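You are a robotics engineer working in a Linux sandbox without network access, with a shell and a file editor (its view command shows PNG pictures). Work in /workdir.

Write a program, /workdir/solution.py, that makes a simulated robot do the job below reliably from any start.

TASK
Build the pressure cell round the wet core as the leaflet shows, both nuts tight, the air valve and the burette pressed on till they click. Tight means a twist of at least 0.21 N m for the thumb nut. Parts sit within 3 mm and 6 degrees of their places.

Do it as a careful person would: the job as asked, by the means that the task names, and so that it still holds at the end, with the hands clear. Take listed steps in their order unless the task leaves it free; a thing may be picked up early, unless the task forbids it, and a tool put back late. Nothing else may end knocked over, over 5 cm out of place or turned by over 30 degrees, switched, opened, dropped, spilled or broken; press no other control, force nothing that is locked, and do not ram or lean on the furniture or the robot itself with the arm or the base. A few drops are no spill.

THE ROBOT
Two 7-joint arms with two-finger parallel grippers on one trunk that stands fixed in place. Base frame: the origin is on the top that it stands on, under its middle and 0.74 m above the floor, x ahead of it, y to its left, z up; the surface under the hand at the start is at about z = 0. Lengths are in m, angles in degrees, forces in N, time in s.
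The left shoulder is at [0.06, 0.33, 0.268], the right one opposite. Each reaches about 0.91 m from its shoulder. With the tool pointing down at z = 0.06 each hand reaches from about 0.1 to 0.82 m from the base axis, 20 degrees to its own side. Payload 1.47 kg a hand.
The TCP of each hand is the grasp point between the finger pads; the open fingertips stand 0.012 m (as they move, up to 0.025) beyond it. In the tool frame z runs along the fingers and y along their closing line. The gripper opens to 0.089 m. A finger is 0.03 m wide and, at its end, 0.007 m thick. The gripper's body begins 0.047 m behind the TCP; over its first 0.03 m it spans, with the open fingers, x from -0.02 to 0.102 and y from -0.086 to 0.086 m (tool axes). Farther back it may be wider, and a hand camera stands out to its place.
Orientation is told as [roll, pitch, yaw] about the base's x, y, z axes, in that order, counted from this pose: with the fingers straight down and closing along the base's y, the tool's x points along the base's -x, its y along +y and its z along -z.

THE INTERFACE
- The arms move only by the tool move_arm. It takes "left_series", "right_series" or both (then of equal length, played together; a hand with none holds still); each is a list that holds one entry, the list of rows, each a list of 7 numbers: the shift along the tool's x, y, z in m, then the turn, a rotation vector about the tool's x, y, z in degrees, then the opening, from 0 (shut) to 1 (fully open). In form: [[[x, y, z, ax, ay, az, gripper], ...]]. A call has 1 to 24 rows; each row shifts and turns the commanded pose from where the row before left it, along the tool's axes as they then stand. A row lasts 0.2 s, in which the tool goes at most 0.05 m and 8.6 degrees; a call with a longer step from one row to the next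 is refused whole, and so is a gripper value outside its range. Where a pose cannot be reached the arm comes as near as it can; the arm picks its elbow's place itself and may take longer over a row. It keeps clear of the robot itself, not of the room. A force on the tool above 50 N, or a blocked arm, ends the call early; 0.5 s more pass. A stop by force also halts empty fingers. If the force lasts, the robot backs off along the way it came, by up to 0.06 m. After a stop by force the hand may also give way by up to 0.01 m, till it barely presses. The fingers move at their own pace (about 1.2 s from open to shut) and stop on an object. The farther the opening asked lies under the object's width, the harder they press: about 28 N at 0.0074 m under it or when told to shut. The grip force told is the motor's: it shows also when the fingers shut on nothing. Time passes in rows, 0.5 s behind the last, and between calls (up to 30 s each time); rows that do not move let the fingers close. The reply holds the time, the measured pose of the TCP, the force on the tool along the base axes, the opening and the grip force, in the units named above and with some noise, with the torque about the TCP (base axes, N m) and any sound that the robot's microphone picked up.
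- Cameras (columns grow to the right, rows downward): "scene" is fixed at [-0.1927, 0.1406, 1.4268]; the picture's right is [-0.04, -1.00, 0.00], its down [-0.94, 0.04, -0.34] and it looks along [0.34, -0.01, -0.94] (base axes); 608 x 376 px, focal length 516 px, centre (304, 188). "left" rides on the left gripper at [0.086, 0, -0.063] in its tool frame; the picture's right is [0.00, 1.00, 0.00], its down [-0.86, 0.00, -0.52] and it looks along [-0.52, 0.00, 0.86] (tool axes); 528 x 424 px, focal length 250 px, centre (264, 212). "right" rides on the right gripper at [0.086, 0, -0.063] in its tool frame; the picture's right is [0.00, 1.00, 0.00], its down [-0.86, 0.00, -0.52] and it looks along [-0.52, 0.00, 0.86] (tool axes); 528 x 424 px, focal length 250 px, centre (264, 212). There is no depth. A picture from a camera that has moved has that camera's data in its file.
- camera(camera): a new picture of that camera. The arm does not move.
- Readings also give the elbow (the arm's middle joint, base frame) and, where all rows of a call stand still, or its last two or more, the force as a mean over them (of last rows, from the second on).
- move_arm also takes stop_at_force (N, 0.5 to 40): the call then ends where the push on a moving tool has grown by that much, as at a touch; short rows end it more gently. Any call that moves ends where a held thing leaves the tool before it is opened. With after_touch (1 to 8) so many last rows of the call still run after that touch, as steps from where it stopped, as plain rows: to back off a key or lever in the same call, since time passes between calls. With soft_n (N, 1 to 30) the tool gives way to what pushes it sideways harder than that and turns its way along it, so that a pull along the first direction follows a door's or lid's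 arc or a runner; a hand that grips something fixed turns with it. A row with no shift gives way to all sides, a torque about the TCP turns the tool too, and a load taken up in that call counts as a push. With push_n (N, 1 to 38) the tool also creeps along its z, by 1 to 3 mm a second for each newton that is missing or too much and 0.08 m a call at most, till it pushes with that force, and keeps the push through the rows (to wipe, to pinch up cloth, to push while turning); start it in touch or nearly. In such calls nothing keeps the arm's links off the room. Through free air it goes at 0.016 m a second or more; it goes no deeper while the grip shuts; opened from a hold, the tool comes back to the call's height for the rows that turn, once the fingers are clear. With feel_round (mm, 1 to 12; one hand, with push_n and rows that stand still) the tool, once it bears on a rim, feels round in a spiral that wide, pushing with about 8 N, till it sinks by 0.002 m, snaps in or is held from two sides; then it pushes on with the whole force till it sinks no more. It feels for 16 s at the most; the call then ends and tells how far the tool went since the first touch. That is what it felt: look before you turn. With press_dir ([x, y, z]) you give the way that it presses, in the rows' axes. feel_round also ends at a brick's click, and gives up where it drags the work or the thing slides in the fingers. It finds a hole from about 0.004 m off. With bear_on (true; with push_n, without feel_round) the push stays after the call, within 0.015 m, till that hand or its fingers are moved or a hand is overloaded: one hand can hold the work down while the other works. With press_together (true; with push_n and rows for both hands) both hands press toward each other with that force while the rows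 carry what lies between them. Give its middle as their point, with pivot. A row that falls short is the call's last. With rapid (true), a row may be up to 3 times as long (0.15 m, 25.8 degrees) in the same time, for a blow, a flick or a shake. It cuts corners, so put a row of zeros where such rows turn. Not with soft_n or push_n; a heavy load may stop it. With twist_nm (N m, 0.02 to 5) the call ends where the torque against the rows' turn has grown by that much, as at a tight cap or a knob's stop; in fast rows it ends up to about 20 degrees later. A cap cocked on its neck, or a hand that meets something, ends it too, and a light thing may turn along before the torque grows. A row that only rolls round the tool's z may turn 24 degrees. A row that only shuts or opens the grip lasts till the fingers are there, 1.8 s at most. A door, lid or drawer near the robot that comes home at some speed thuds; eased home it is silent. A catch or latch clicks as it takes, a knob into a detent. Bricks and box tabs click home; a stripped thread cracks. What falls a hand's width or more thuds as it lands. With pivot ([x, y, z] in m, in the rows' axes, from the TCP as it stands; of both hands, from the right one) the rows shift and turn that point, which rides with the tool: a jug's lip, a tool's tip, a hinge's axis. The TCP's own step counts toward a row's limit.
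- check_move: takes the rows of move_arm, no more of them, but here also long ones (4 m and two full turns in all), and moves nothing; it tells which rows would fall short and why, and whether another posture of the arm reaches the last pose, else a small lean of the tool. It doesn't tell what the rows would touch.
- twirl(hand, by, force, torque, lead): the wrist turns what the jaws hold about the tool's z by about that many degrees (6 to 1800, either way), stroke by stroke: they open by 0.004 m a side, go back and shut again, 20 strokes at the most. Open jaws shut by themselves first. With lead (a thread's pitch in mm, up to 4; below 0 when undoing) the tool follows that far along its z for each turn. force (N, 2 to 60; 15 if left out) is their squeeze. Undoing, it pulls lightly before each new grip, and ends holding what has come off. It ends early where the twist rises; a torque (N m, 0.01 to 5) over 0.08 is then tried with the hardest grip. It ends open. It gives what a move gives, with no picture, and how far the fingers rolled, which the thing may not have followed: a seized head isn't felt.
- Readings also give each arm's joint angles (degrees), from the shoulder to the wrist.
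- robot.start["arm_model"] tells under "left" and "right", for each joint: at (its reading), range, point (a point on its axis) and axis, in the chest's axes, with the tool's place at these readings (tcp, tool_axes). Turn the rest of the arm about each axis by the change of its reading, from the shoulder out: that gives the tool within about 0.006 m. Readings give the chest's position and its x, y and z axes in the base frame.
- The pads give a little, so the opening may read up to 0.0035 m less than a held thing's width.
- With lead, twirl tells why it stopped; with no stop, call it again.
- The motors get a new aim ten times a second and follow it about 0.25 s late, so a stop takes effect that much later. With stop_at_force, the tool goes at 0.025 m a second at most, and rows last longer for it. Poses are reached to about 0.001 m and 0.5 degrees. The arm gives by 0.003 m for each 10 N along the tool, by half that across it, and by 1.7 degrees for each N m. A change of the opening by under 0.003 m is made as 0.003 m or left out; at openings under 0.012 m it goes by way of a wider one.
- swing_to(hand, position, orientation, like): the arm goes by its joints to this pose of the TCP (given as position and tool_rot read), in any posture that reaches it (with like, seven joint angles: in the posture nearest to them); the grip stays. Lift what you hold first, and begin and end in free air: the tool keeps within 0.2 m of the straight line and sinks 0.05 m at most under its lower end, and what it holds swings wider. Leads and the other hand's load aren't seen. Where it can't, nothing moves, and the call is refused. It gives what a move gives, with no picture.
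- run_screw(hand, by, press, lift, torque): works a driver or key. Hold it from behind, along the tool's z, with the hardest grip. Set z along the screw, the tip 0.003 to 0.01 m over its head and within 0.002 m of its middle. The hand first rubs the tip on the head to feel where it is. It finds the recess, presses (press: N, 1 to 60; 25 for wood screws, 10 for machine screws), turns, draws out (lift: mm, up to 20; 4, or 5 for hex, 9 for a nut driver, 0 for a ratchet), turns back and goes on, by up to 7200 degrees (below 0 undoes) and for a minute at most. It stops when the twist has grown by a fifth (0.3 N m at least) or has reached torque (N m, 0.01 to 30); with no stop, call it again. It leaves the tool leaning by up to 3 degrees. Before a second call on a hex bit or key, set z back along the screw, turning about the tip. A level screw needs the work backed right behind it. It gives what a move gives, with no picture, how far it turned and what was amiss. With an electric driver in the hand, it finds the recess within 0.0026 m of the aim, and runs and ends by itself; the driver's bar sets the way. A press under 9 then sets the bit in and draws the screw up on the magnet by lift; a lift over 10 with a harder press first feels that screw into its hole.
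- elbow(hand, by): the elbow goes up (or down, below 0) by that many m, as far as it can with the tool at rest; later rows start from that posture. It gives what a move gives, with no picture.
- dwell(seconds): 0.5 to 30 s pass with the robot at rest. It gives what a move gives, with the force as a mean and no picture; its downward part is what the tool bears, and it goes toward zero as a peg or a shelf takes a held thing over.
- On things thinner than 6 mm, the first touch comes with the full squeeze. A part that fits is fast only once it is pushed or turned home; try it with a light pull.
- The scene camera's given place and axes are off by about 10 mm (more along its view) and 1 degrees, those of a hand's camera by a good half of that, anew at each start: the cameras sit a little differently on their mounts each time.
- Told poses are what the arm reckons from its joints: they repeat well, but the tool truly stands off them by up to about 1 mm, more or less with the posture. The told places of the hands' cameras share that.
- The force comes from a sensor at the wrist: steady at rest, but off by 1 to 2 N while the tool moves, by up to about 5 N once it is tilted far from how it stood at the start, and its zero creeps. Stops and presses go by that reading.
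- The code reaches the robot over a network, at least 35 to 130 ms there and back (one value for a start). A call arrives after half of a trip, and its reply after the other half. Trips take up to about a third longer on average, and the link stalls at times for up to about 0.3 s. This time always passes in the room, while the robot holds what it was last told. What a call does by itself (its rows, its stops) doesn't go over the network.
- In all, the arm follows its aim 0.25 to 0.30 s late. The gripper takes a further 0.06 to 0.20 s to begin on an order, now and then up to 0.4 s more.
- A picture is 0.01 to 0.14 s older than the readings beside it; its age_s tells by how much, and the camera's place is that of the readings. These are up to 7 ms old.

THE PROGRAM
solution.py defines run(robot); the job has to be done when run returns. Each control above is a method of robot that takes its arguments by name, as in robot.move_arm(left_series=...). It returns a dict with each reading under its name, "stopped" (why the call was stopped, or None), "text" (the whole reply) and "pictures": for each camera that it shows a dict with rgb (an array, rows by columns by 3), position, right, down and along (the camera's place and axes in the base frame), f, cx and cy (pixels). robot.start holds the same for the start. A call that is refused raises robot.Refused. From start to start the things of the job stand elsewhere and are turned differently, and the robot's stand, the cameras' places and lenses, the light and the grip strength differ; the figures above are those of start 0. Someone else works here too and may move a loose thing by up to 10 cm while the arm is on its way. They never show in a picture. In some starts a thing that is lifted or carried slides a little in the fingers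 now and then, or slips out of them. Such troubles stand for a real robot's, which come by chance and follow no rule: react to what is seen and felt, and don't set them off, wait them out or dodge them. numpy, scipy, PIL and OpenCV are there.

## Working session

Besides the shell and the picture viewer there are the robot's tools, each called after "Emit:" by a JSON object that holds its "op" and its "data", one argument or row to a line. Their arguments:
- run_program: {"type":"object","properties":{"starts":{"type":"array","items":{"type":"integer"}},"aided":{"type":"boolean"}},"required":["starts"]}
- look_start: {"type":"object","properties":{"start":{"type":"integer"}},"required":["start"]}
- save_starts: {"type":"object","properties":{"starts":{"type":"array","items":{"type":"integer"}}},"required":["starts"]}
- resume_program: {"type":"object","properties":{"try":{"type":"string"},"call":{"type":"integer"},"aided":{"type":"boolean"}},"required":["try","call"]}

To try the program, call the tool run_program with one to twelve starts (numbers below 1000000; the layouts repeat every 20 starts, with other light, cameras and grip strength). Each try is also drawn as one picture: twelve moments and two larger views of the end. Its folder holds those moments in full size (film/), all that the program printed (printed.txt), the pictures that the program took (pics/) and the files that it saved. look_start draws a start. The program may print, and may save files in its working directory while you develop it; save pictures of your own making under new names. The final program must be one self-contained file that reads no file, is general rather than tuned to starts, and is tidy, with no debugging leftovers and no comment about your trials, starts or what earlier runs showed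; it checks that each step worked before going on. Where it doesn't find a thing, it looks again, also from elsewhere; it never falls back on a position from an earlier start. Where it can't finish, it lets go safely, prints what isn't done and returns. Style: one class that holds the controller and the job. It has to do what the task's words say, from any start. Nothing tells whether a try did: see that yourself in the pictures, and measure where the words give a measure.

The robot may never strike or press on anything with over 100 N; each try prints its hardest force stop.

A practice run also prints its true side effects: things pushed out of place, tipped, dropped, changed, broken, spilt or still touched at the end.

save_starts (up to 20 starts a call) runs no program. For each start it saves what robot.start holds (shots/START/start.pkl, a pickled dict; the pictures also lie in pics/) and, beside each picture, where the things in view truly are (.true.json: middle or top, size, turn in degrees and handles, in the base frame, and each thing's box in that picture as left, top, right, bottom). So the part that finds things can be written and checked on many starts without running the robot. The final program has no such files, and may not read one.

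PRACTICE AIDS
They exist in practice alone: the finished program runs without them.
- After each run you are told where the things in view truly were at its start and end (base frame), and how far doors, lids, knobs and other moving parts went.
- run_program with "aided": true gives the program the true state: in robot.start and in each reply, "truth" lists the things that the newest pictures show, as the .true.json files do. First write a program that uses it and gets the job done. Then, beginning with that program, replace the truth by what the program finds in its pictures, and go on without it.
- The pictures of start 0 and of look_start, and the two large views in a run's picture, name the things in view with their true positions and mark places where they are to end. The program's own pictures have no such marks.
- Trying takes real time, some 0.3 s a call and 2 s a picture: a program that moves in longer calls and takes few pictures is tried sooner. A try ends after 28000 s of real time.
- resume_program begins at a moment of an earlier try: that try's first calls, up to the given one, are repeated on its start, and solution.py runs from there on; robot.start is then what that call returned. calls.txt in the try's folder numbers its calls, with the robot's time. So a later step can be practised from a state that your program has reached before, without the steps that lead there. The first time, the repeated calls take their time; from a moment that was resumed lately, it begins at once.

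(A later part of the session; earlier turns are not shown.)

Emit:
{"op": "run_program", "data": {
  "starts": [40,41,42,43,44,45,46,47,48,49],
  "aided": true
}}

```text
start 40: the program ran to its end; ended at 144 s after 110 calls; force stops 0; side effects: none; picture: runs/017_start40/film.png
truly, at the start (base frame, m): porous disc middle [0.224, 0.134, 0.006], turned 146.0 degrees; seal sleeve middle [0.362, 0.457, 0.008], turned -158.0 degrees; wet core middle [0.564, 0.235, 0.025], turned -22.0 degrees; seal collar middle [0.727, 0.204, 0.007], turned 145.0 degrees; cell head middle [0.469, 0.087, 0.018], turned 92.0 degrees; spacer middle [0.159, -0.078, 0.005], turned 176.0 degrees; spacer middle [0.109, 0.219, 0.005], turned -148.0 degrees; air valve middle [0.285, 0.247, 0.011], turned -129.0 degrees; burette middle [0.319, -0.134, 0.064], turned 134.0 degrees; thumb nut middle [0.202, 0.023, 0.008], turned -122.0 degrees; thumb nut middle [0.243, -0.042, 0.008], turned -68.0 degrees; leaflet middle [0.532, -0.123, 0.133], turned -130.0 degrees
truly, at the end (base frame, m): porous disc middle [0.224, 0.134, 0.006], turned 146.0 degrees; seal sleeve middle [0.362, 0.457, 0.008], turned -158.0 degrees; wet core middle [0.564, 0.235, 0.025], turned -22.0 degrees; seal collar middle [0.727, 0.204, 0.007], turned 145.0 degrees; spacer middle [0.159, -0.078, 0.005], turned 176.0 degrees; spacer middle [0.109, 0.219, 0.005], turned -148.0 degrees; burette middle [0.319, -0.134, 0.064], turned 134.0 degrees; thumb nut middle [0.202, 0.023, 0.008], turned -122.0 degrees; thumb nut middle [0.243, -0.042, 0.008], turned -68.0 degrees; leaflet middle [0.532, -0.123, 0.133], turned -130.0 degrees
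   0.,   -0., -120.]), 'like': array([ 84.9 ,  16.99,   0.  , 100.51,  -0.  ,  62.51,  24.91])} it found no way there; nothing moved
  no travel right (240, 0) 1.23 [ 85.  17.   0. 101.  -0.  63.  25.] [ 47.5 -10.1   1.5  95.1   0.2  95.    1.9] [-116.    -0.2   -4.   110.3    0.    69.7   90.8] [-0.0122]
   REFUSED swing_to {'hand': 'right', 'position': array([0.11, 0.22, 0.2 ]), 'orientation': array([ 0., -0., 60.]), 'like': array([  84.92,   16.99,    0.  ,  100.51,   -0.  ,   62.51, -155.07])} it found no way there; nothing moved
   REFUSED swing_to {'hand': 'right', 'position': array([0.11, 0.22, 0.2 ]), 'orientation': array([ 0., -0., 60.]), 'like': array([  84.92,   16.99,    0.  ,  100.51,   -0.  ,   62.51, -155.07])} it found no way there; nothing moved
   REFUSED swing_to {'hand': 'right', 'position': array([0.11, 0.22, 0.2 ]), 'orientation': array([ 0., -0., 60.]), 'like': array([  84.92,   16.99,    0.  ,  100.51,   -0.  ,   62.51, -155.07])} it found no way there; nothing moved
  no travel right (60, 0) 1.21 [  85.   17.    0.  101.   -0.   63. -155.] [ 64.8 -10.1   1.2  95.2   0.3  94.9 -76.8] [-116.    -0.2   -4.   110.3    0.    69.7   90.9] [0.0114]
   REFUSED swing_to {'hand': 'right', 'position': array([0.11, 0.22, 0.2 ]), 'orientation': array([  0.,   0., -15.]), 'like': array([ 84.91,  17.01,   0.  , 100.49,  -0.  ,  62.51, -80.08])} it found no way there; nothing moved
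   REFUSED swing_to {'hand': 'right', 'position': array([0.11, 0.22, 0.2 ]), 'orientation': array([  0.,   0., -15.]), 'like': array([ 84.91,  17.01,   0.  , 100.49,  -0.  ,  62.51, -80.08])} it found no way there; nothing moved
   REFUSED swing_to {'hand': 'right', 'position': array([0.11, 0.22, 0.2 ]), 'orientation': array([  0.,   0., -15.]), 'like': array([ 84.91,  17.01,   0.  , 100.49,  -0.  ,  62.51, -80.08])} it found no way there; nothing moved
  no travel right (345, 0) 1.18 [ 85.  17.   0. 100.  -0.  63. -80.] [ 64.1 -10.1   0.5  95.2   0.2  94.9 -78.6] [-116.    -0.2   -4.   110.4    0.    69.7   90.8] [0.0083]
spacer [0.109 0.219] 11 {'left': 0, 'right': 11} FAILED 15.5
thumb nut [0.202 0.023] 45 {'left': 23, 'right': 22} (np.float64(1.88), 'left', (210, 0)) 10.8
thumb nut [ 0.243 -0.042] 44 {'left': 22, 'right': 22} (np.float64(1.99), 'left', (225, 0)) 5.2
air valve [0.2992 0.2645] 8 {'left': 4, 'right': 4} (np.float64(1.86), 'left', (np.float64(-129.0), 35)) 5.6
burette [ 0.319 -0.134] 45 {'left': 23, 'right': 22} (np.float64(1.96), 'left', (255, 0)) 9.2

start 41: the program ran to its end; ended at 122 s after 92 calls; force stops 0; side effects: none; picture: runs/017_start41/film.png
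truly, at the start (base frame, m): porous disc middle [0.638, 0.321, 0.006], turned 166.0 degrees; seal sleeve middle [0.442, 0.382, 0.008], turned -126.0 degrees; wet core middle [0.57, 0.414, 0.025], turned -99.0 degrees; seal collar middle [0.571, 0.229, 0.007], turned 140.0 degrees; cell head middle [0.342, 0.268, 0.018], turned 167.0 degrees; spacer middle [0.158, -0.012, 0.005], turned -25.0 degrees; spacer middle [0.193, 0.108, 0.005], turned -26.0 degrees; air valve middle [0.418, 0.074, 0.011], turned 4.0 degrees; burette middle [0.222, 0.062, 0.064], turned 100.0 degrees; thumb nut middle [0.371, 0.034, 0.008], turned 84.0 degrees; thumb nut middle [0.132, 0.149, 0.008], turned -1.0 degrees; leaflet middle [0.626, -0.027, 0.133], turned -131.0 degrees
truly, at the end (base frame, m): porous disc middle [0.638, 0.321, 0.006], turned 166.0 degrees; seal sleeve middle [0.442, 0.382, 0.008], turned -126.0 degrees; wet core middle [0.57, 0.414, 0.025], turned -99.0 degrees; seal collar middle [0.571, 0.229, 0.007], turned 140.0 degrees; cell head middle [0.342, 0.268, 0.018], turned 167.0 degrees; spacer middle [0.158, -0.012, 0.005], turned -25.0 degrees; spacer middle [0.193, 0.108, 0.005], turned -26.0 degrees; air valve middle [0.418, 0.074, 0.011], turned 4.0 degrees; burette middle [0.222, 0.062, 0.064], turned 100.0 degrees; thumb nut middle [0.371, 0.034, 0.008], turned 84.0 degrees; thumb nut middle [0.132, 0.149, 0.008], turned -1.0 degrees; leaflet middle [0.626, -0.027, 0.133], turned -131.0 degrees
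survey right (0.42, 0.08) True [ 52.4  19.4  -4.   67.1  -4.7 108.7 157.3] 6.6
survey right (0.13, -0.14) True [ 92.5 -53.6  -1.3 136.  -22.4 101.2  98. ] 2.4
survey left (0.55, 0.28) True [  8.1   5.4  -0.8  86.9 -13.   97.5 126.8] 2.3
survey left (0.28, 0.48) True [-27.7 -53.    0.1 140.5 -11.6  74.6  33.7] 2.8
survey left (0.2, 0.15) True [ 65.1 -48.2   2.6 134.  -19.4  96.4  94.8] 2.8
11 parts
base [0.425 0.169] 224.11859893798828 0.2547893822193146 0.14358007907867432
cal left True [  36.2  -19.5   -0.6  138.7    1.1   61.2 -112.6] 5.1
cal left True [ 21.  -25.5  -0.9 150.4  22.8  42.9 -62.8] 1.9
cal left True [ 15.2   8.7   1.8 104.5   4.3  74.7  27.9] 2.7
cal left True [ 21.5 -18.4   0.9 137.2  -3.2  62.7 115.9] 2.7
cal right True [ 49.2  18.7   0.1  94.9  -1.3  67.3 115.5] 4.3
cal right True [ 55.8  12.6   3.8 110.3 -22.9  44.3  59.7] 2.1
cal right True [ 64.5  51.3   3.2  39.   -8.8  95.6 -48.1] 4.5
cal right True [  54.7   19.6    3.9   93.     1.7   68.8 -116.9] 2.3
porous disc [0.638 0.321] 23 {'left': 23, 'right': 0} (np.float64(1.87), 'left', (270, 0)) 10.1
seal sleeve [0.442 0.382] 23 {'left': 23, 'right': 0} (np.float64(1.97), 'left', (240, 0)) 6.6
wet core [0.57  0.414] 23 {'left': 23, 'right': 0} (np.float64(1.98), 'left', (270, 0)) 7.8
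seal collar [0.571 0.229] 22 {'left': 22, 'right': 0} (np.float64(1.99), 'left', (240, 0)) 6.0
cell head [0.342 0.268] 46 {'left': 23, 'right': 23} (np.float64(1.91), 'left', (210, 0)) 8.4
spacer [ 0.158 -0.012] 34 {'left': 17, 'right': 17} (np.float64(1.96), 'left', (120, 0)) 8.7
spacer [0.193 0.108] 11 {'left': 6, 'right': 5} (np.float64(0.93), 'left', (150, 0)) 6.9
thumb nut [0.371 0.034] 10 {'left': 5, 'right': 5} (np.float64(1.84), 'left', (105, 0)) 6.3
thumb nut [0.132 0.149] 22 {'left': 0, 'right': 22} (np.float64(1.86), 'right', (45, 0)) 12.7
air valve [0.3956 0.0724] 0 {'left': 0, 'right': 0} FAILED 0.0
burette [0.222 0.062] 45 {'left': 23, 'right': 22} (np.float64(1.99), 'right', (30, 0)) 5.5

start 42: the program ran to its end; ended at 144 s after 100 calls; force stops 0; side effects: none; picture: runs/017_start42/film.png
truly, at the start (base frame, m): porous disc middle [0.301, 0.246, 0.006], turned 24.0 degrees; seal sleeve middle [0.597, 0.45, 0.008], turned 9.0 degrees; wet core middle [0.471, 0.091, 0.025], turned -107.0 degrees; seal collar middle [0.758, 0.221, 0.007], turned -161.0 degrees; cell head middle [0.403, 0.43, 0.018], turned -47.0 degrees; spacer middle [0.345, 0.013, 0.005], turned -178.0 degrees; air valve middle [0.578, 0.203, 0.011], turned 104.0 degrees; burette middle [0.186, -0.015, 0.064], turned 168.0 degrees; thumb nut middle [0.395, 0.323, 0.008], turned 140.0 degrees; thumb nut middle [0.262, 0.095, 0.008], turned 126.0 degrees; leaflet middle [0.557, -0.091, 0.133], turned -139.0 degrees
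truly, at the end (base frame, m): porous disc middle [0.301, 0.246, 0.006], turned 24.0 degrees; seal sleeve middle [0.597, 0.45, 0.008], turned 9.0 degrees; wet core middle [0.471, 0.091, 0.025], turned -107.0 degrees; seal collar middle [0.758, 0.221, 0.007], turned -161.0 degrees; cell head middle [0.403, 0.43, 0.018], turned -47.0 degrees; spacer middle [0.345, 0.013, 0.005], turned -178.0 degrees; spacer middle [0.117, 0.187, 0.005], turned 153.0 degrees; air valve middle [0.578, 0.203, 0.011], turned 104.0 degrees; burette middle [0.186, -0.015, 0.064], turned 168.0 degrees; thumb nut middle [0.395, 0.323, 0.008], turned 140.0 degrees; thumb nut middle [0.262, 0.095, 0.008], turned 126.0 degrees; leaflet middle [0.557, -0.091, 0.133], turned -139.0 degrees
survey right (0.42, 0.08) True [ 52.   19.1  -3.4  67.6  -5.  108.2 157.5] 6.3
survey right (0.13, -0.14) True [ 90.1 -46.3  -1.7 130.7 -18.6 108.4 125.2] 2.3
survey left (0.55, 0.28) True [ -1.2   5.2   8.8  87.2 -13.4  97.7 127.2] 2.8
survey left (0.28, 0.48) True [-27.8 -52.7   0.  140.3 -11.5  74.6  33.5] 3.6
survey left (0.2, 0.15) True [ 64.8 -48.3   2.5 134.  -19.4  96.5  94.5] 2.7
11 parts
base [0.4122 0.1802] 224.99999618530273 0.2517300248146057 0.10182338953018188
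cal left True [  36.3  -22.6   -0.9  141.2    1.1   61.9 -112.4] 5.0
cal left True [ 20.2 -28.8  -1.1 152.7  22.1  44.1 -62.5] 1.9
cal left True [ 14.4   5.9   1.6 107.9   4.2  74.1  27.5] 2.8
cal left True [ 21.1 -22.    0.2 140.1  -3.1  63.3 115.5] 2.7
cal right True [ 50.8  18.9   0.2  94.5  -1.1  67.3 115.2] 4.7
cal right True [ 57.3  12.8   3.7 109.9 -22.7  44.2  59.5] 2.0
cal right True [ 66.3  51.9   2.9  38.1  -8.9  95.8 -48.3] 5.3
cal right True [  56.1   20.1    4.2   92.3    1.4   69.1 -116.6] 2.3
porous disc [0.301 0.246] 45 {'left': 23, 'right': 22} (np.float64(1.99), 'right', (15, 0)) 8.4
seal sleeve [0.597 0.45 ] 23 {'left': 23, 'right': 0} (np.float64(1.84), 'left', (225, 0)) 11.3
wet core [0.471 0.091] 45 {'left': 23, 'right': 22} (np.float64(1.97), 'left', (210, 0)) 10.6
seal collar [0.758 0.221] 9 {'left': 9, 'right': 0} (np.float64(1.88), 'left', (255, 0)) 7.7
cell head [0.403 0.43 ] 23 {'left': 23, 'right': 0} (np.float64(1.94), 'left', (225, 0)) 7.8
spacer [0.345 0.013] 46 {'left': 23, 'right': 23} (np.float64(1.96), 'left', (210, 0)) 8.0
spacer [0.117 0.187] 18 {'left': 0, 'right': 18} (np.float64(1.86), 'right', (345, 0)) 12.3
thumb nut [0.395 0.323] 23 {'left': 23, 'right': 0} (np.float64(1.83), 'left', (285, 0)) 10.8
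thumb nut [0.262 0.095] 46 {'left': 23, 'right': 23} (np.float64(1.87), 'right', (15, 0)) 6.8
air valve [0.5834 0.1812] 4 {'left': 4, 'right': 0} (np.float64(1.88), 'left', (np.float64(284.0), -20)) 6.5
burette [ 0.186 -0.015] 45 {'left': 23, 'right': 22} (np.float64(1.96), 'left', (225, 0)) 9.6

start 43: the program ran to its end; ended at 116 s after 91 calls; force stops 0; side effects: none; picture: runs/017_start43/film.png
truly, at the start (base frame, m): porous disc middle [0.521, 0.175, 0.006], turned -171.0 degrees; seal sleeve middle [0.64, 0.466, 0.008], turned -92.0 degrees; wet core middle [0.666, 0.29, 0.025], turned -166.0 degrees; seal collar middle [0.369, 0.422, 0.007], turned -128.0 degrees; cell head middle [0.257, 0.238, 0.018], turned -136.0 degrees; spacer middle [0.468, 0.101, 0.005], turned -148.0 degrees; spacer middle [0.262, -0.127, 0.005], turned -174.0 degrees; air valve middle [0.297, -0.069, 0.011], turned -25.0 degrees; burette middle [0.26, 0.052, 0.064], turned 150.0 degrees; thumb nut middle [0.129, 0.023, 0.008], turned -175.0 degrees; thumb nut middle [0.372, 0.01, 0.008], turned 176.0 degrees; leaflet middle [0.574, -0.074, 0.133], turned -139.0 degrees
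truly, at the end (base frame, m): seal sleeve middle [0.64, 0.466, 0.008], turned -92.0 degrees; wet core middle [0.666, 0.29, 0.025], turned -166.0 degrees; seal collar middle [0.369, 0.422, 0.007], turned -128.0 degrees; cell head middle [0.257, 0.238, 0.018], turned -136.0 degrees; spacer middle [0.262, -0.127, 0.005], turned -174.0 degrees; air valve middle [0.297, -0.069, 0.011], turned -25.0 degrees; burette middle [0.26, 0.052, 0.064], turned 150.0 degrees; thumb nut middle [0.129, 0.023, 0.008], turned -175.0 degrees; thumb nut middle [0.372, 0.01, 0.008], turned 176.0 degrees; leaflet middle [0.574, -0.074, 0.133], turned -139.0 degrees
survey right (0.42, 0.08) True [ 51.1  19.2  -2.2  67.5  -5.4 108.2 157.9] 6.6
survey right (0.13, -0.14) True [ 81.  -46.5   3.3 131.3 -16.1 106.3 120. ] 2.2
survey left (0.55, 0.28) True [  3.    5.4   4.6  86.9 -13.4  97.4 127. ] 2.9
survey left (0.28, 0.48) True [-27.6 -52.6   0.1 140.1 -11.5  74.8  33.5] 2.6
survey left (0.2, 0.15) True [ 64.7 -47.9   2.7 133.8 -19.2  96.4  94.7] 2.7
11 parts
base [0.4142 0.1802] 225.0 0.2545584440231323 0.09899497032165527
cal left True [  35.9  -22.6   -0.7  141.1    0.7   62.1 -112.1] 4.9
cal left True [ 20.1 -29.   -1.1 152.9  22.3  43.8 -62.4] 1.9
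cal left True [ 14.9   6.2   1.1 107.4   4.6  74.4  27.1] 2.6
cal left True [ 21.6 -21.3  -0.3 139.7  -3.4  62.9 115.8] 2.8
cal right True [ 50.2  19.5   0.7  93.7  -1.2  67.7 115.7] 4.6
cal right True [ 58.3  13.2   2.7 109.4 -22.6  44.6  59.8] 2.0
cal right True [ 65.9  52.4   3.8  37.4  -9.7  96.2 -47.9] 5.1
cal right True [  56.3   20.1    3.7   92.4    1.6   68.8 -116.4] 2.2
porous disc [0.521 0.175] 18 {'left': 9, 'right': 9} (np.float64(1.83), 'left', (180, 0)) 10.5
seal sleeve [0.64  0.466] 23 {'left': 23, 'right': 0} (np.float64(1.98), 'left', (225, 0)) 6.0
wet core [0.666 0.29 ] 23 {'left': 23, 'right': 0} (np.float64(1.99), 'left', (195, 0)) 6.2
seal collar [0.369 0.422] 23 {'left': 23, 'right': 0} (np.float64(1.96), 'left', (165, 0)) 7.1
cell head [0.257 0.238] 23 {'left': 0, 'right': 23} (np.float64(1.87), 'right', (330, 0)) 8.0
spacer [0.468 0.101] 43 {'left': 22, 'right': 21} (np.float64(1.91), 'right', (165, 0)) 9.7
spacer [ 0.262 -0.127] 45 {'left': 22, 'right': 23} (np.float64(1.89), 'right', (225, 0)) 5.8
thumb nut [0.129 0.023] 36 {'left': 18, 'right': 18} (np.float64(1.98), 'right', (225, 0)) 7.0
thumb nut [0.372 0.01 ] 43 {'left': 21, 'right': 22} (np.float64(1.98), 'right', (180, 0)) 6.8
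air valve [ 0.2766 -0.0595] 0 {'left': 0, 'right': 0} FAILED 0.0
burette [0.26  0.052] 46 {'left': 23, 'right': 23} (np.float64(1.99), 'right', (195, 0)) 5.3

start 44: the program ran to its end; ended at 145 s after 101 calls; force stops 0; side effects: none; picture: runs/017_start44/film.png
truly, at the start (base frame, m): porous disc middle [0.516, 0.135, 0.006], turned 149.0 degrees; seal sleeve middle [0.693, 0.478, 0.008], turned -83.0 degrees; wet core middle [0.359, 0.475, 0.025], turned 47.0 degrees; seal collar middle [0.635, 0.281, 0.007], turned -16.0 degrees; cell head middle [0.491, 0.338, 0.018], turned 34.0 degrees; spacer middle [0.115, -0.021, 0.005], turned 53.0 degrees; spacer middle [0.215, -0.222, 0.005], turned 38.0 degrees; air valve middle [0.44, 0.049, 0.011], turned 108.0 degrees; burette middle [0.294, -0.023, 0.064], turned 109.0 degrees; thumb nut middle [0.384, -0.011, 0.008], turned -81.0 degrees; thumb nut middle [0.313, 0.188, 0.008], turned 31.0 degrees; leaflet middle [0.634, 0.01, 0.133], turned -134.0 degrees
truly, at the end (base frame, m): porous disc middle [0.516, 0.135, 0.006], turned 149.0 degrees; seal sleeve middle [0.693, 0.478, 0.008], turned -83.0 degrees; wet core middle [0.359, 0.475, 0.025], turned 47.0 degrees; seal collar middle [0.635, 0.281, 0.007], turned -16.0 degrees; cell head middle [0.491, 0.338, 0.018], turned 34.0 degrees; spacer middle [0.115, -0.021, 0.005], turned 53.0 degrees; spacer middle [0.215, -0.222, 0.005], turned 38.0 degrees; air valve middle [0.44, 0.049, 0.011], turned 108.0 degrees; burette middle [0.294, -0.023, 0.064], turned 109.0 degrees; thumb nut middle [0.384, -0.011, 0.008], turned -81.0 degrees; leaflet middle [0.634, 0.01, 0.133], turned -134.0 degrees
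survey right (0.42, 0.08) True [ 49.7  19.1  -0.3  67.4  -5.8 108.5 158.3] 6.6
survey right (0.13, -0.14) True [ 92.1 -53.9  -1.1 136.1 -22.1 101.1  97.8] 2.2
survey left (0.55, 0.28) True [  6.5   4.8   0.9  87.7 -13.1  97.  126.8] 2.2
survey left (0.28, 0.48) True [-28.1 -52.8  -0.1 140.3 -11.3  74.5  33.1] 2.7
survey left (0.2, 0.15) True [ 64.7 -48.5   2.5 134.2 -19.3  96.3  94.4] 2.7
11 parts
base [0.4122 0.1802] 225.0 0.2517300248146057 0.10182340443134308
cal left True [  35.7  -22.6   -0.2  141.2    1.    62.  -112. ] 4.9
cal left True [ 20.1 -28.9  -0.9 152.8  22.   43.8 -62.3] 1.8
cal left True [ 14.2   5.7   1.7 108.1   4.4  74.   27.2] 2.7
cal left True [ 20.5 -22.    0.8 140.2  -2.8  63.1 115.4] 2.6
cal right True [ 51.4  18.7  -0.4  95.   -1.   67.  115.6] 4.9
cal right True [ 57.3  12.8   3.7 110.  -22.7  44.2  59.2] 2.0
cal right True [ 66.2  52.7   3.   36.7  -8.8  96.6 -48.4] 4.4
cal right True [  57.3   20.     2.8   92.5    1.9   68.6 -116.7] 2.2
porous disc [0.516 0.135] 39 {'left': 19, 'right': 20} (np.float64(1.98), 'right', (345, 0)) 6.6
seal sleeve [0.693 0.478] 23 {'left': 23, 'right': 0} (np.float64(1.86), 'left', (285, 0)) 8.4
wet core [0.359 0.475] 23 {'left': 23, 'right': 0} (np.float64(1.96), 'left', (300, 0)) 6.7
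seal collar [0.635 0.281] 22 {'left': 22, 'right': 0} (np.float64(1.97), 'left', (270, 0)) 9.4
cell head [0.491 0.338] 23 {'left': 23, 'right': 0} (np.float64(1.98), 'left', (270, 0)) 5.5
spacer [ 0.115 -0.021] 29 {'left': 14, 'right': 15} (np.float64(1.43), 'left', (135, 0)) 12.7
spacer [ 0.215 -0.222] 23 {'left': 23, 'right': 0} (np.float64(1.97), 'left', (105, 0)) 9.5
thumb nut [ 0.384 -0.011] 32 {'left': 16, 'right': 16} (np.float64(1.95), 'left', (60, 0)) 11.4
thumb nut [0.313 0.188] 7 {'left': 3, 'right': 4} (np.float64(1.54), 'right', (315, 0)) 9.7
air valve [0.447  0.0276] 1 {'left': 1, 'right': 0} (np.float64(0.76), 'left', (np.float64(288.0), -20)) 11.6
burette [ 0.294 -0.023] 45 {'left': 23, 'right': 22} (np.float64(1.98), 'left', (270, 0)) 11.2

start 45: the program ran to its end; ended at 133 s after 100 calls; force stops 0; side effects: none; picture: runs/017_start45/film.png
truly, at the start (base frame, m): porous disc middle [0.371, -0.009, 0.006], turned 172.0 degrees; seal sleeve middle [0.452, 0.37, 0.008], turned -153.0 degrees; wet core middle [0.491, 0.144, 0.025], turned -4.0 degrees; seal collar middle [0.555, 0.258, 0.007], turned 9.0 degrees; cell head middle [0.348, 0.304, 0.018], turned 148.0 degrees; spacer middle [0.158, -0.205, 0.005], turned -20.0 degrees; spacer middle [0.142, 0.062, 0.005], turned -15.0 degrees; air valve middle [0.116, 0.212, 0.011], turned -23.0 degrees; burette middle [0.127, -0.045, 0.064], turned 154.0 degrees; thumb nut middle [0.07, -0.108, 0.008], turned -174.0 degrees; thumb nut middle [0.053, -0.181, 0.008], turned 138.0 degrees; leaflet middle [0.625, -0.035, 0.133], turned -133.0 degrees
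truly, at the end (base frame, m): porous disc middle [0.371, -0.009, 0.006], turned 172.0 degrees; seal sleeve middle [0.452, 0.37, 0.008], turned -153.0 degrees; wet core middle [0.471, 0.081, 0.025], turned -1.0 degrees; seal collar middle [0.555, 0.258, 0.007], turned 9.0 degrees; cell head middle [0.348, 0.304, 0.018], turned 148.0 degrees; spacer middle [0.158, -0.205, 0.005], turned -20.0 degrees; spacer middle [0.142, 0.062, 0.005], turned -15.0 degrees; air valve middle [0.116, 0.212, 0.011], turned -23.0 degrees; burette middle [0.127, -0.045, 0.064], turned 154.0 degrees; thumb nut middle [0.07, -0.108, 0.008], turned -174.0 degrees; thumb nut middle [0.053, -0.181, 0.008], turned 138.0 degrees; leaflet middle [0.625, -0.035, 0.133], turned -133.0 degrees
.   30.8   1.8  72.5  -5.4  84.6 -29.5] 5.8
cal right True [  58.1    1.9    4.1  116.     3.    63.6 -117.2] 2.5
porous disc [ 0.371 -0.009] 43 {'left': 22, 'right': 21} (np.float64(1.99), 'right', (345, 0)) 5.3
seal sleeve [0.452 0.37 ] 23 {'left': 23, 'right': 0} (np.float64(1.83), 'left', (210, 0)) 7.6
wet core [0.491 0.144] 43 {'left': 21, 'right': 22} (np.float64(1.98), 'left', (195, 0)) 7.2
seal collar [0.555 0.258] 23 {'left': 23, 'right': 0} (np.float64(1.99), 'left', (225, 0)) 5.4
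cell head [0.348 0.304] 46 {'left': 23, 'right': 23} (np.float64(1.92), 'left', (195, 0)) 5.8
spacer [ 0.158 -0.205] 19 {'left': 19, 'right': 0} (np.float64(1.95), 'left', (150, 0)) 9.1
spacer [0.142 0.062] 38 {'left': 19, 'right': 19} (np.float64(1.89), 'left', (120, 0)) 7.8
thumb nut [ 0.07  -0.108] 17 {'left': 17, 'right': 0} (np.float64(1.32), 'left', (120, 0)) 10.8
thumb nut [ 0.053 -0.181] 0 {'left': 0, 'right': 0} FAILED 0.0
   REFUSED swing_to {'hand': 'right', 'position': array([0.12, 0.21, 0.2 ]), 'orientation': array([  0.,  35., -23.]), 'like': array([  71.12,   13.7 ,    0.  ,  109.36,   40.75,   61.22, -107.51])} it found no way there; nothing moved
   REFUSED swing_to {'hand': 'right', 'position': array([0.12, 0.21, 0.2 ]), 'orientation': array([  0.,  35., -23.]), 'like': array([  71.12,   13.7 ,    0.  ,  109.36,   40.75,   61.22, -107.51])} it found no way there; nothing moved
  no travel right (np.float64(-23.000000000000007), 35) 1.87 [  71.   14.    0.  109.   41.   61. -108.] [  29.2   -0.4   10.4   97.6    0.3   82.8 -119. ] [ 83.   -4.    5.7 126.6   0.3  57.5  28.7] [-0.0312]
   REFUSED swing_to {'hand': 'right', 'position': array([0.12, 0.21, 0.2 ]), 'orientation': array([ -0.,  45., -23.]), 'like': array([  67.15,   15.48,    0.  ,  109.84,   50.84,   65.77, -116.53])} it found no way there; nothing moved
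   REFUSED swing_to {'hand': 'right', 'position': array([0.12, 0.21, 0.2 ]), 'orientation': array([ -0.,  45., -23.]), 'like': array([  67.15,   15.48,    0.  ,  109.84,   50.84,   65.77, -116.53])} it found no way there; nothing moved
  no travel right (np.float64(-23.000000000000007), 45) 1.87 [  67.   15.    0.  110.   51.   66. -117.] [  28.8  -10.5    0.2   95.6    0.2   94.5 -119.2] [ 83.   -4.    5.7 126.6   0.3  57.5  28.7] [-0.0155]
air valve [0.0953 0.2208] 6 {'left': 2, 'right': 4} (np.float64(1.84), 'left', (np.float64(157.0), -30)) 17.3
burette [ 0.127 -0.045] 46 {'left': 23, 'right': 23} (np.float64(1.98), 'left', (150, 0)) 7.0

start 46: the program ran to its end; ended at 125 s after 91 calls; force stops 0; side effects: none; picture: runs/017_start46/film.png
truly, at the start (base frame, m): porous disc middle [0.53, 0.419, 0.006], turned -7.0 degrees; seal sleeve middle [0.499, 0.148, 0.008], turned 73.0 degrees; wet core middle [0.642, 0.223, 0.025], turned -131.0 degrees; seal collar middle [0.588, 0.35, 0.007], turned 43.0 degrees; cell head middle [0.263, 0.378, 0.018], turned 21.0 degrees; spacer middle [0.265, 0.25, 0.005], turned 152.0 degrees; spacer middle [0.207, 0.09, 0.005], turned 6.0 degrees; air valve middle [0.242, -0.024, 0.011], turned 152.0 degrees; burette middle [0.299, 0.001, 0.064], turned 113.0 degrees; thumb nut middle [0.439, 0.013, 0.008], turned -23.0 degrees; thumb nut middle [0.171, -0.123, 0.008], turned 159.0 degrees; leaflet middle [0.55, -0.08, 0.133], turned -139.0 degrees
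truly, at the end (base frame, m): porous disc middle [0.53, 0.419, 0.006], turned -7.0 degrees; seal sleeve middle [0.499, 0.148, 0.008], turned 73.0 degrees; wet core middle [0.642, 0.223, 0.025], turned -131.0 degrees; seal collar middle [0.588, 0.35, 0.007], turned 43.0 degrees; cell head middle [0.263, 0.378, 0.018], turned 21.0 degrees; spacer middle [0.265, 0.25, 0.005], turned 152.0 degrees; spacer middle [0.207, 0.09, 0.005], turned 6.0 degrees; air valve middle [0.242, -0.024, 0.011], turned 152.0 degrees; burette middle [0.299, 0.001, 0.064], turned 113.0 degrees; thumb nut middle [0.439, 0.013, 0.008], turned -23.0 degrees; thumb nut middle [0.171, -0.123, 0.008], turned 159.0 degrees; leaflet middle [0.55, -0.08, 0.133], turned -139.0 degrees
survey right (0.42, 0.08) True [ 50.4  19.4  -1.4  67.   -5.4 108.7 157.7] 6.5
survey right (0.13, -0.14) True [ 74.9 -40.9   3.5 126.8  -9.7 111.7 144.8] 3.0
survey left (0.55, 0.28) True [  8.6   5.7  -1.6  86.5 -12.7  97.8 126.4] 6.3
survey left (0.28, 0.48) True [-27.5 -52.8   0.  140.4 -11.7  74.5  33.7] 2.8
survey left (0.2, 0.15) True [ 64.9 -48.    2.7 134.  -19.5  96.3  94.9] 2.8
11 parts
base [0.4112 0.173 ] 223.9949073791504 0.25184014439582825 0.10210536420345306
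cal left True [  37.4  -22.6   -1.1  141.2    0.7   61.9 -112.1] 5.1
cal left True [ 21.4 -28.8  -1.  152.8  21.9  43.6 -62.1] 2.0
cal left True [ 15.9   6.3   1.4 107.3   4.2  74.2  27.5] 2.8
cal left True [ 21.4 -21.2   1.  139.6  -3.1  63.  115.5] 2.8
cal right True [ 50.2  17.8   0.8  96.2  -1.6  66.9 115.9] 4.7
cal right True [ 58.1  11.5   2.7 111.7 -22.7  43.6  59.7] 3.0
cal right True [ 67.   48.2   0.5  44.5  -7.2  93.2 -48.5] 5.4
cal right True [  56.3   18.7    3.5   94.4    1.7   68.3 -116.6] 2.3
porous disc [0.53  0.419] 23 {'left': 23, 'right': 0} (np.float64(1.88), 'left', (285, 0)) 8.0
seal sleeve [0.499 0.148] 28 {'left': 15, 'right': 13} (np.float64(1.91), 'left', (120, 0)) 10.0
wet core [0.642 0.223] 23 {'left': 23, 'right': 0} (np.float64(1.98), 'left', (150, 0)) 6.5
seal collar [0.588 0.35 ] 23 {'left': 23, 'right': 0} (np.float64(1.99), 'left', (150, 0)) 5.9
cell head [0.263 0.378] 0 {'left': 0, 'right': 0} FAILED 0.0
spacer [0.265 0.25 ] 23 {'left': 0, 'right': 23} (np.float64(1.86), 'right', (30, 0)) 8.6
spacer [0.207 0.09 ] 46 {'left': 23, 'right': 23} (np.float64(1.97), 'right', (345, 0)) 7.6
thumb nut [0.439 0.013] 33 {'left': 17, 'right': 16} (np.float64(1.98), 'right', (315, 0)) 11.1
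thumb nut [ 0.171 -0.123] 46 {'left': 23, 'right': 23} (np.float64(1.8), 'right', (285, 0)) 6.2
air valve [ 0.2619 -0.0346] 8 {'left': 4, 'right': 4} (np.float64(1.98), 'right', (np.float64(332.0), -30)) 6.0
burette [0.299 0.001] 46 {'left': 23, 'right': 23} (np.float64(1.98), 'right', (315, 0)) 5.9

start 47: the program ran to its end; ended at 136 s after 97 calls; force stops 0; side effects: none; picture: runs/017_start47/film.png
truly, at the start (base frame, m): porous disc middle [0.353, 0.245, 0.006], turned -78.0 degrees; seal sleeve middle [0.673, 0.246, 0.008], turned 13.0 degrees; wet core middle [0.58, 0.566, 0.025], turned 79.0 degrees; seal collar middle [0.523, 0.132, 0.007], turned -9.0 degrees; cell head middle [0.476, 0.362, 0.018], turned -99.0 degrees; spacer middle [0.382, -0.068, 0.005], turned 154.0 degrees; spacer middle [0.108, 0.109, 0.005], turned -25.0 degrees; air valve middle [0.349, -0.018, 0.011], turned 36.0 degrees; burette middle [0.198, -0.001, 0.064], turned 127.0 degrees; thumb nut middle [0.275, 0.155, 0.008], turned 81.0 degrees; thumb nut middle [0.269, -0.183, 0.008], turned -17.0 degrees; leaflet middle [0.564, -0.085, 0.133], turned -133.0 degrees
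truly, at the end (base frame, m): porous disc middle [0.353, 0.245, 0.006], turned -78.0 degrees; seal sleeve middle [0.673, 0.246, 0.008], turned 13.0 degrees; wet core middle [0.58, 0.566, 0.025], turned 79.0 degrees; seal collar middle [0.523, 0.132, 0.007], turned -9.0 degrees; cell head middle [0.476, 0.362, 0.018], turned -99.0 degrees; spacer middle [0.382, -0.068, 0.005], turned 154.0 degrees; spacer middle [0.108, 0.109, 0.005], turned -25.0 degrees; air valve middle [0.349, -0.018, 0.011], turned 36.0 degrees; burette middle [0.198, -0.001, 0.064], turned 127.0 degrees; thumb nut middle [0.275, 0.155, 0.008], turned 81.0 degrees; thumb nut middle [0.269, -0.183, 0.008], turned -17.0 degrees; leaflet middle [0.564, -0.085, 0.133], turned -133.0 degrees
survey right (0.42, 0.08) True [ 51.4  19.6  -2.8  66.8  -5.1 108.9 157.6] 6.6
survey right (0.13, -0.14) True [ 90.3 -53.4  -0.5 136.  -21.4 100.4  96.6] 2.4
survey left (0.55, 0.28) True [  6.6   5.3   0.7  87.1 -13.   97.3 126.6] 2.2
survey left (0.28, 0.48) True [-27.8 -53.    0.1 140.4 -11.4  74.7  33.4] 2.7
survey left (0.2, 0.15) True [ 64.9 -48.3   2.7 134.1 -19.3  96.5  94.8] 2.7
11 parts
base [0.3612 0.1352] 225.0 0.11596550792455673 0.09899496287107468
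cal left True [  46.7  -26.7   -0.6  144.4    0.9   62.7 -112. ] 5.0
cal left True [ 29.4 -33.7  -0.7 156.1  21.7  45.5 -62.5] 1.9
cal left True [ 24.3   2.    1.6 112.7   4.5  73.   26.5] 2.7
cal left True [ 29.2 -25.9   2.1 143.4  -2.2  63.7 114.6] 2.7
cal right True [ 55.7   6.6  -3.7 110.9  -0.6  63.2 114.3] 3.7
cal right True [ 59.    1.1   4.1 124.7 -23.2  41.3  61.1] 2.0
cal right True [ 65.9  39.    1.3  59.7  -5.5  88.8 -30.3] 5.9
cal right True [  57.7    7.3    4.4  109.6    2.5   64.5 -116.8] 2.6
porous disc [0.353 0.245] 21 {'left': 10, 'right': 11} (np.float64(1.97), 'right', (330, 0)) 6.4
seal sleeve [0.673 0.246] 23 {'left': 23, 'right': 0} (np.float64(1.82), 'left', (180, 0)) 10.8
wet core [0.58  0.566] 23 {'left': 23, 'right': 0} (np.float64(1.98), 'left', (195, 0)) 7.8
seal collar [0.523 0.132] 46 {'left': 23, 'right': 23} (np.float64(1.97), 'left', (165, 0)) 9.4
cell head [0.476 0.362] 23 {'left': 23, 'right': 0} (np.float64(1.98), 'left', (180, 0)) 5.7
spacer [ 0.382 -0.068] 31 {'left': 15, 'right': 16} (np.float64(1.92), 'left', (0, 0)) 12.5
spacer [0.108 0.109] 20 {'left': 0, 'right': 20} (np.float64(1.86), 'right', (300, 0)) 14.8
thumb nut [0.275 0.155] 5 {'left': 2, 'right': 3} (np.float64(1.55), 'right', (315, 0)) 7.2
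thumb nut [ 0.269 -0.183] 42 {'left': 20, 'right': 22} (np.float64(1.84), 'right', (285, 0)) 5.9
air valve [ 0.3308 -0.0312] 6 {'left': 4, 'right': 2} (np.float64(1.95), 'right', (np.float64(216.0), -30)) 6.5
burette [ 0.198 -0.001] 44 {'left': 22, 'right': 22} (np.float64(1.97), 'right', (270, 0)) 6.0

start 48: the program ran to its end; ended at 137 s after 85 calls; force stops 0; side effects: none; picture: runs/017_start48/film.png
truly, at the start (base frame, m): porous disc middle [0.454, 0.097, 0.006], turned -50.0 degrees; seal sleeve middle [0.42, 0.379, 0.008], turned -133.0 degrees; wet core middle [0.562, 0.283, 0.025], turned 16.0 degrees; seal collar middle [0.23, 0.338, 0.007], turned 157.0 degrees; cell head middle [0.216, 0.134, 0.018], turned -109.0 degrees; spacer middle [0.136, -0.042, 0.005], turned 29.0 degrees; spacer middle [0.117, -0.128, 0.005], turned -154.0 degrees; air valve middle [0.385, 0.191, 0.011], turned -45.0 degrees; burette middle [0.066, -0.097, 0.064], turned 127.0 degrees; thumb nut middle [0.269, -0.147, 0.008], turned -61.0 degrees; thumb nut middle [0.341, -0.069, 0.008], turned 14.0 degrees; leaflet middle [0.541, -0.107, 0.133], turned -136.0 degrees
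truly, at the end (base frame, m): porous disc middle [0.454, 0.097, 0.006], turned -50.0 degrees; seal sleeve middle [0.42, 0.379, 0.008], turned -133.0 degrees; wet core middle [0.562, 0.283, 0.025], turned 16.0 degrees; seal collar middle [0.23, 0.338, 0.007], turned 157.0 degrees; cell head middle [0.216, 0.134, 0.018], turned -109.0 degrees; spacer middle [0.136, -0.042, 0.005], turned 29.0 degrees; spacer middle [0.117, -0.128, 0.005], turned -154.0 degrees; air valve middle [0.385, 0.191, 0.011], turned -45.0 degrees; burette middle [0.066, -0.097, 0.064], turned 127.0 degrees; thumb nut middle [0.269, -0.147, 0.008], turned -61.0 degrees; thumb nut middle [0.341, -0.069, 0.008], turned 14.0 degrees; leaflet middle [0.541, -0.107, 0.133], turned -136.0 degrees
t True [ 65.5  31.6   1.6  71.4  -5.4  84.7 -29.7] 5.9
cal right True [  57.9    2.7    4.   115.1    2.8   63.5 -116.9] 3.5
porous disc [0.454 0.097] 20 {'left': 10, 'right': 10} (np.float64(1.88), 'right', (165, 0)) 9.0
seal sleeve [0.42  0.379] 23 {'left': 23, 'right': 0} (np.float64(1.83), 'left', (210, 0)) 8.3
wet core [0.562 0.283] 23 {'left': 23, 'right': 0} (np.float64(1.98), 'left', (165, 0)) 8.5
seal collar [0.23  0.338] 11 {'left': 0, 'right': 11} (np.float64(1.83), 'right', (300, 0)) 10.1
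  no travel right (345, 0) 1.96 [ 71.   5.   0. 115.  -0.  61. -94.] [ 75.2  45.3   3.8  55.3  -2.8  79.2 -41.5] [18.8 -9.9  1.2 94.9  0.1 95.1 -9.7] [0.0575]
cell head [0.216 0.134] 43 {'left': 21, 'right': 22} (np.float64(1.96), 'right', (330, 0)) 9.0
spacer [ 0.136 -0.042] 30 {'left': 15, 'right': 15} (np.float64(1.86), 'right', (180, 0)) 12.2
spacer [ 0.117 -0.128] 9 {'left': 9, 'right': 0} (np.float64(1.13), 'left', (105, 0)) 16.4
thumb nut [ 0.269 -0.147] 39 {'left': 19, 'right': 20} (np.float64(1.99), 'left', (105, 0)) 9.4
  no travel left (75, 0) 1.97 [ 55.   5.   0. 116.   0.  59. -50.] [ 63.1  11.1   3.6 108.4  -0.9  60.5  -7.9] [39.2 14.9  1.  85.1 -0.3 79.8 72.6] [0.0344]
  no travel left (60, 0) 1.96 [ 55.   5.   0. 116.   0.  59. -65.] [ 63.1  11.1   3.6 108.4  -0.9  60.5  -7.9] [39.2 14.9  1.  85.1 -0.3 79.8 72.6] [0.0344]
  no travel left (45, 0) 1.95 [ 55.   5.   0. 116.   0.  59. -80.] [ 63.1  11.1   3.6 108.4  -0.9  60.5  -7.9] [39.2 14.9  1.  85.1 -0.3 79.8 72.6] [0.0344]
  no travel left (195, 0) 1.95 [ 55.   5.   0. 116.   0.  59.  70.] [ 63.1  11.1   3.6 108.4  -0.9  60.5  -7.9] [39.2 14.9  1.  85.1 -0.3 79.8 72.6] [0.0318]
thumb nut [ 0.341 -0.069] 40 {'left': 20, 'right': 20} FAILED 0.0
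air valve [0.3691 0.2069] 0 {'left': 0, 'right': 0} FAILED 0.0
  no travel right (135, 0) 1.72 [ 89. -51.   0. 151.  -0.  80. 134.] [39.2 14.9  1.  85.1 -0.3 79.8 72.6] [ 63.1  11.1   3.6 108.4  -0.9  60.5  -7.9] [0.0366]
  no travel right (150, 0) 1.72 [ 89. -51.   0. 151.  -0.  80. 119.] [39.2 14.9  1.  85.1 -0.3 79.8 72.6] [ 63.1  11.1   3.6 108.4  -0.9  60.5  -7.9] [0.0416]
  no travel right (165, 0) 1.72 [ 89. -51.   0. 151.  -0.  80. 104.] [39.2 14.9  1.  85.1 -0.3 79.8 72.6] [ 63.1  11.1   3.6 108.4  -0.9  60.5  -7.9] [0.0435]
  no travel right (180, 0) 1.72 [ 89. -51.   0. 151.  -0.  80.  89.] [39.2 14.9  1.  85.1 -0.3 79.8 72.6] [ 63.1  11.1   3.6 108.4  -0.9  60.5  -7.9] [0.0439]
burette [ 0.066 -0.097] 42 {'left': 21, 'right': 21} FAILED 0.0

start 49: the program ran to its end; ended at 116 s after 91 calls; force stops 0; side effects: none; picture: runs/017_start49/film.png
truly, at the start (base frame, m): porous disc middle [0.48, 0.299, 0.006], turned -88.0 degrees; seal sleeve middle [0.572, 0.377, 0.008], turned -50.0 degrees; wet core middle [0.556, 0.243, 0.025], turned -163.0 degrees; seal collar middle [0.278, 0.392, 0.007], turned 29.0 degrees; cell head middle [0.351, 0.268, 0.018], turned -138.0 degrees; spacer middle [0.371, 0.05, 0.005], turned 29.0 degrees; spacer middle [0.538, 0.071, 0.005], turned 29.0 degrees; air valve middle [0.447, 0.068, 0.011], turned -58.0 degrees; burette middle [0.188, 0.042, 0.064], turned 116.0 degrees; thumb nut middle [0.243, 0.105, 0.008], turned 112.0 degrees; thumb nut middle [0.265, 0.043, 0.008], turned -21.0 degrees; leaflet middle [0.554, -0.123, 0.133], turned -136.0 degrees
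truly, at the end (base frame, m): porous disc middle [0.48, 0.299, 0.006], turned -88.0 degrees; seal sleeve middle [0.572, 0.377, 0.008], turned -50.0 degrees; wet core middle [0.556, 0.243, 0.025], turned -163.0 degrees; seal collar middle [0.278, 0.392, 0.007], turned 29.0 degrees; cell head middle [0.351, 0.268, 0.018], turned -138.0 degrees; spacer middle [0.371, 0.05, 0.005], turned 29.0 degrees; spacer middle [0.538, 0.071, 0.005], turned 29.0 degrees; air valve middle [0.447, 0.068, 0.011], turned -58.0 degrees; burette middle [0.188, 0.042, 0.064], turned 116.0 degrees; thumb nut middle [0.243, 0.105, 0.008], turned 112.0 degrees; thumb nut middle [0.265, 0.043, 0.008], turned -21.0 degrees; leaflet middle [0.554, -0.123, 0.133], turned -136.0 degrees
survey right (0.42, 0.08) True [ 50.9  19.6  -2.   66.8  -5.4 108.8 158. ] 6.7
survey right (0.13, -0.14) True [ 90.3 -53.2  -0.3 135.8 -21.4 100.6  96.8] 2.2
survey left (0.55, 0.28) True [ 13.8   5.2  -7.1  87.2 -12.2  97.2 126.3] 6.4
survey left (0.28, 0.48) True [-28.  -53.3   0.2 140.6 -11.4  74.6  33.5] 2.7
survey left (0.2, 0.15) True [ 65.  -48.6   2.6 134.2 -19.3  96.3  94.8] 2.7
11 parts
base [0.4001 0.1893] 253.1416015625 0.23629802465438843 0.18200862407684326
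cal left True [  35.4  -22.7   -0.3  141.3    0.9   61.8 -112.3] 4.9
cal left True [ 19.2 -29.2  -0.6 153.2  22.7  43.9 -62.9] 1.8
cal left True [ 14.8   5.5   0.9 108.3   4.3  74.2  27.2] 2.7
cal left True [ 21.4 -22.3  -0.3 140.5  -3.1  63.  115.7] 2.6
cal right True [ 51.1  19.   -0.1  94.2  -1.1  67.2 115.5] 4.1
cal right True [ 57.1  12.9   3.9 109.8 -22.6  44.   59.3] 2.0
cal right True [ 66.9  52.9   1.5  36.3  -7.8  96.6 -48.4] 5.2
cal right True [  57.    20.3    3.2   92.     1.8   69.2 -116.8] 2.2
porous disc [0.48  0.299] 20 {'left': 20, 'right': 0} (np.float64(1.77), 'left', (180, 0)) 9.4
seal sleeve [0.572 0.377] 23 {'left': 23, 'right': 0} (np.float64(1.99), 'left', (210, 0)) 7.2
wet core [0.556 0.243] 23 {'left': 23, 'right': 0} (np.float64(1.99), 'left', (180, 0)) 7.0
seal collar [0.278 0.392] 11 {'left': 11, 'right': 0} (np.float64(1.82), 'left', (150, 0)) 6.6
cell head [0.351 0.268] 17 {'left': 8, 'right': 9} (np.float64(1.7), 'left', (120, 0)) 5.6
spacer [0.371 0.05 ] 0 {'left': 0, 'right': 0} FAILED 0.0
spacer [0.538 0.071] 36 {'left': 18, 'right': 18} (np.float64(1.94), 'left', (15, 0)) 9.0
thumb nut [0.243 0.105] 40 {'left': 20, 'right': 20} (np.float64(1.91), 'left', (0, 0)) 5.8
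thumb nut [0.265 0.043] 36 {'left': 18, 'right': 18} (np.float64(1.93), 'left', (45, 0)) 5.4
air valve [0.4351 0.0871] 4 {'left': 2, 'right': 2} (np.float64(1.33), 'left', (np.float64(121.99999999999997), -20)) 8.0
burette [0.188 0.042] 45 {'left': 22, 'right': 23} (np.float64(1.97), 'left', (135, 0)) 6.0
```

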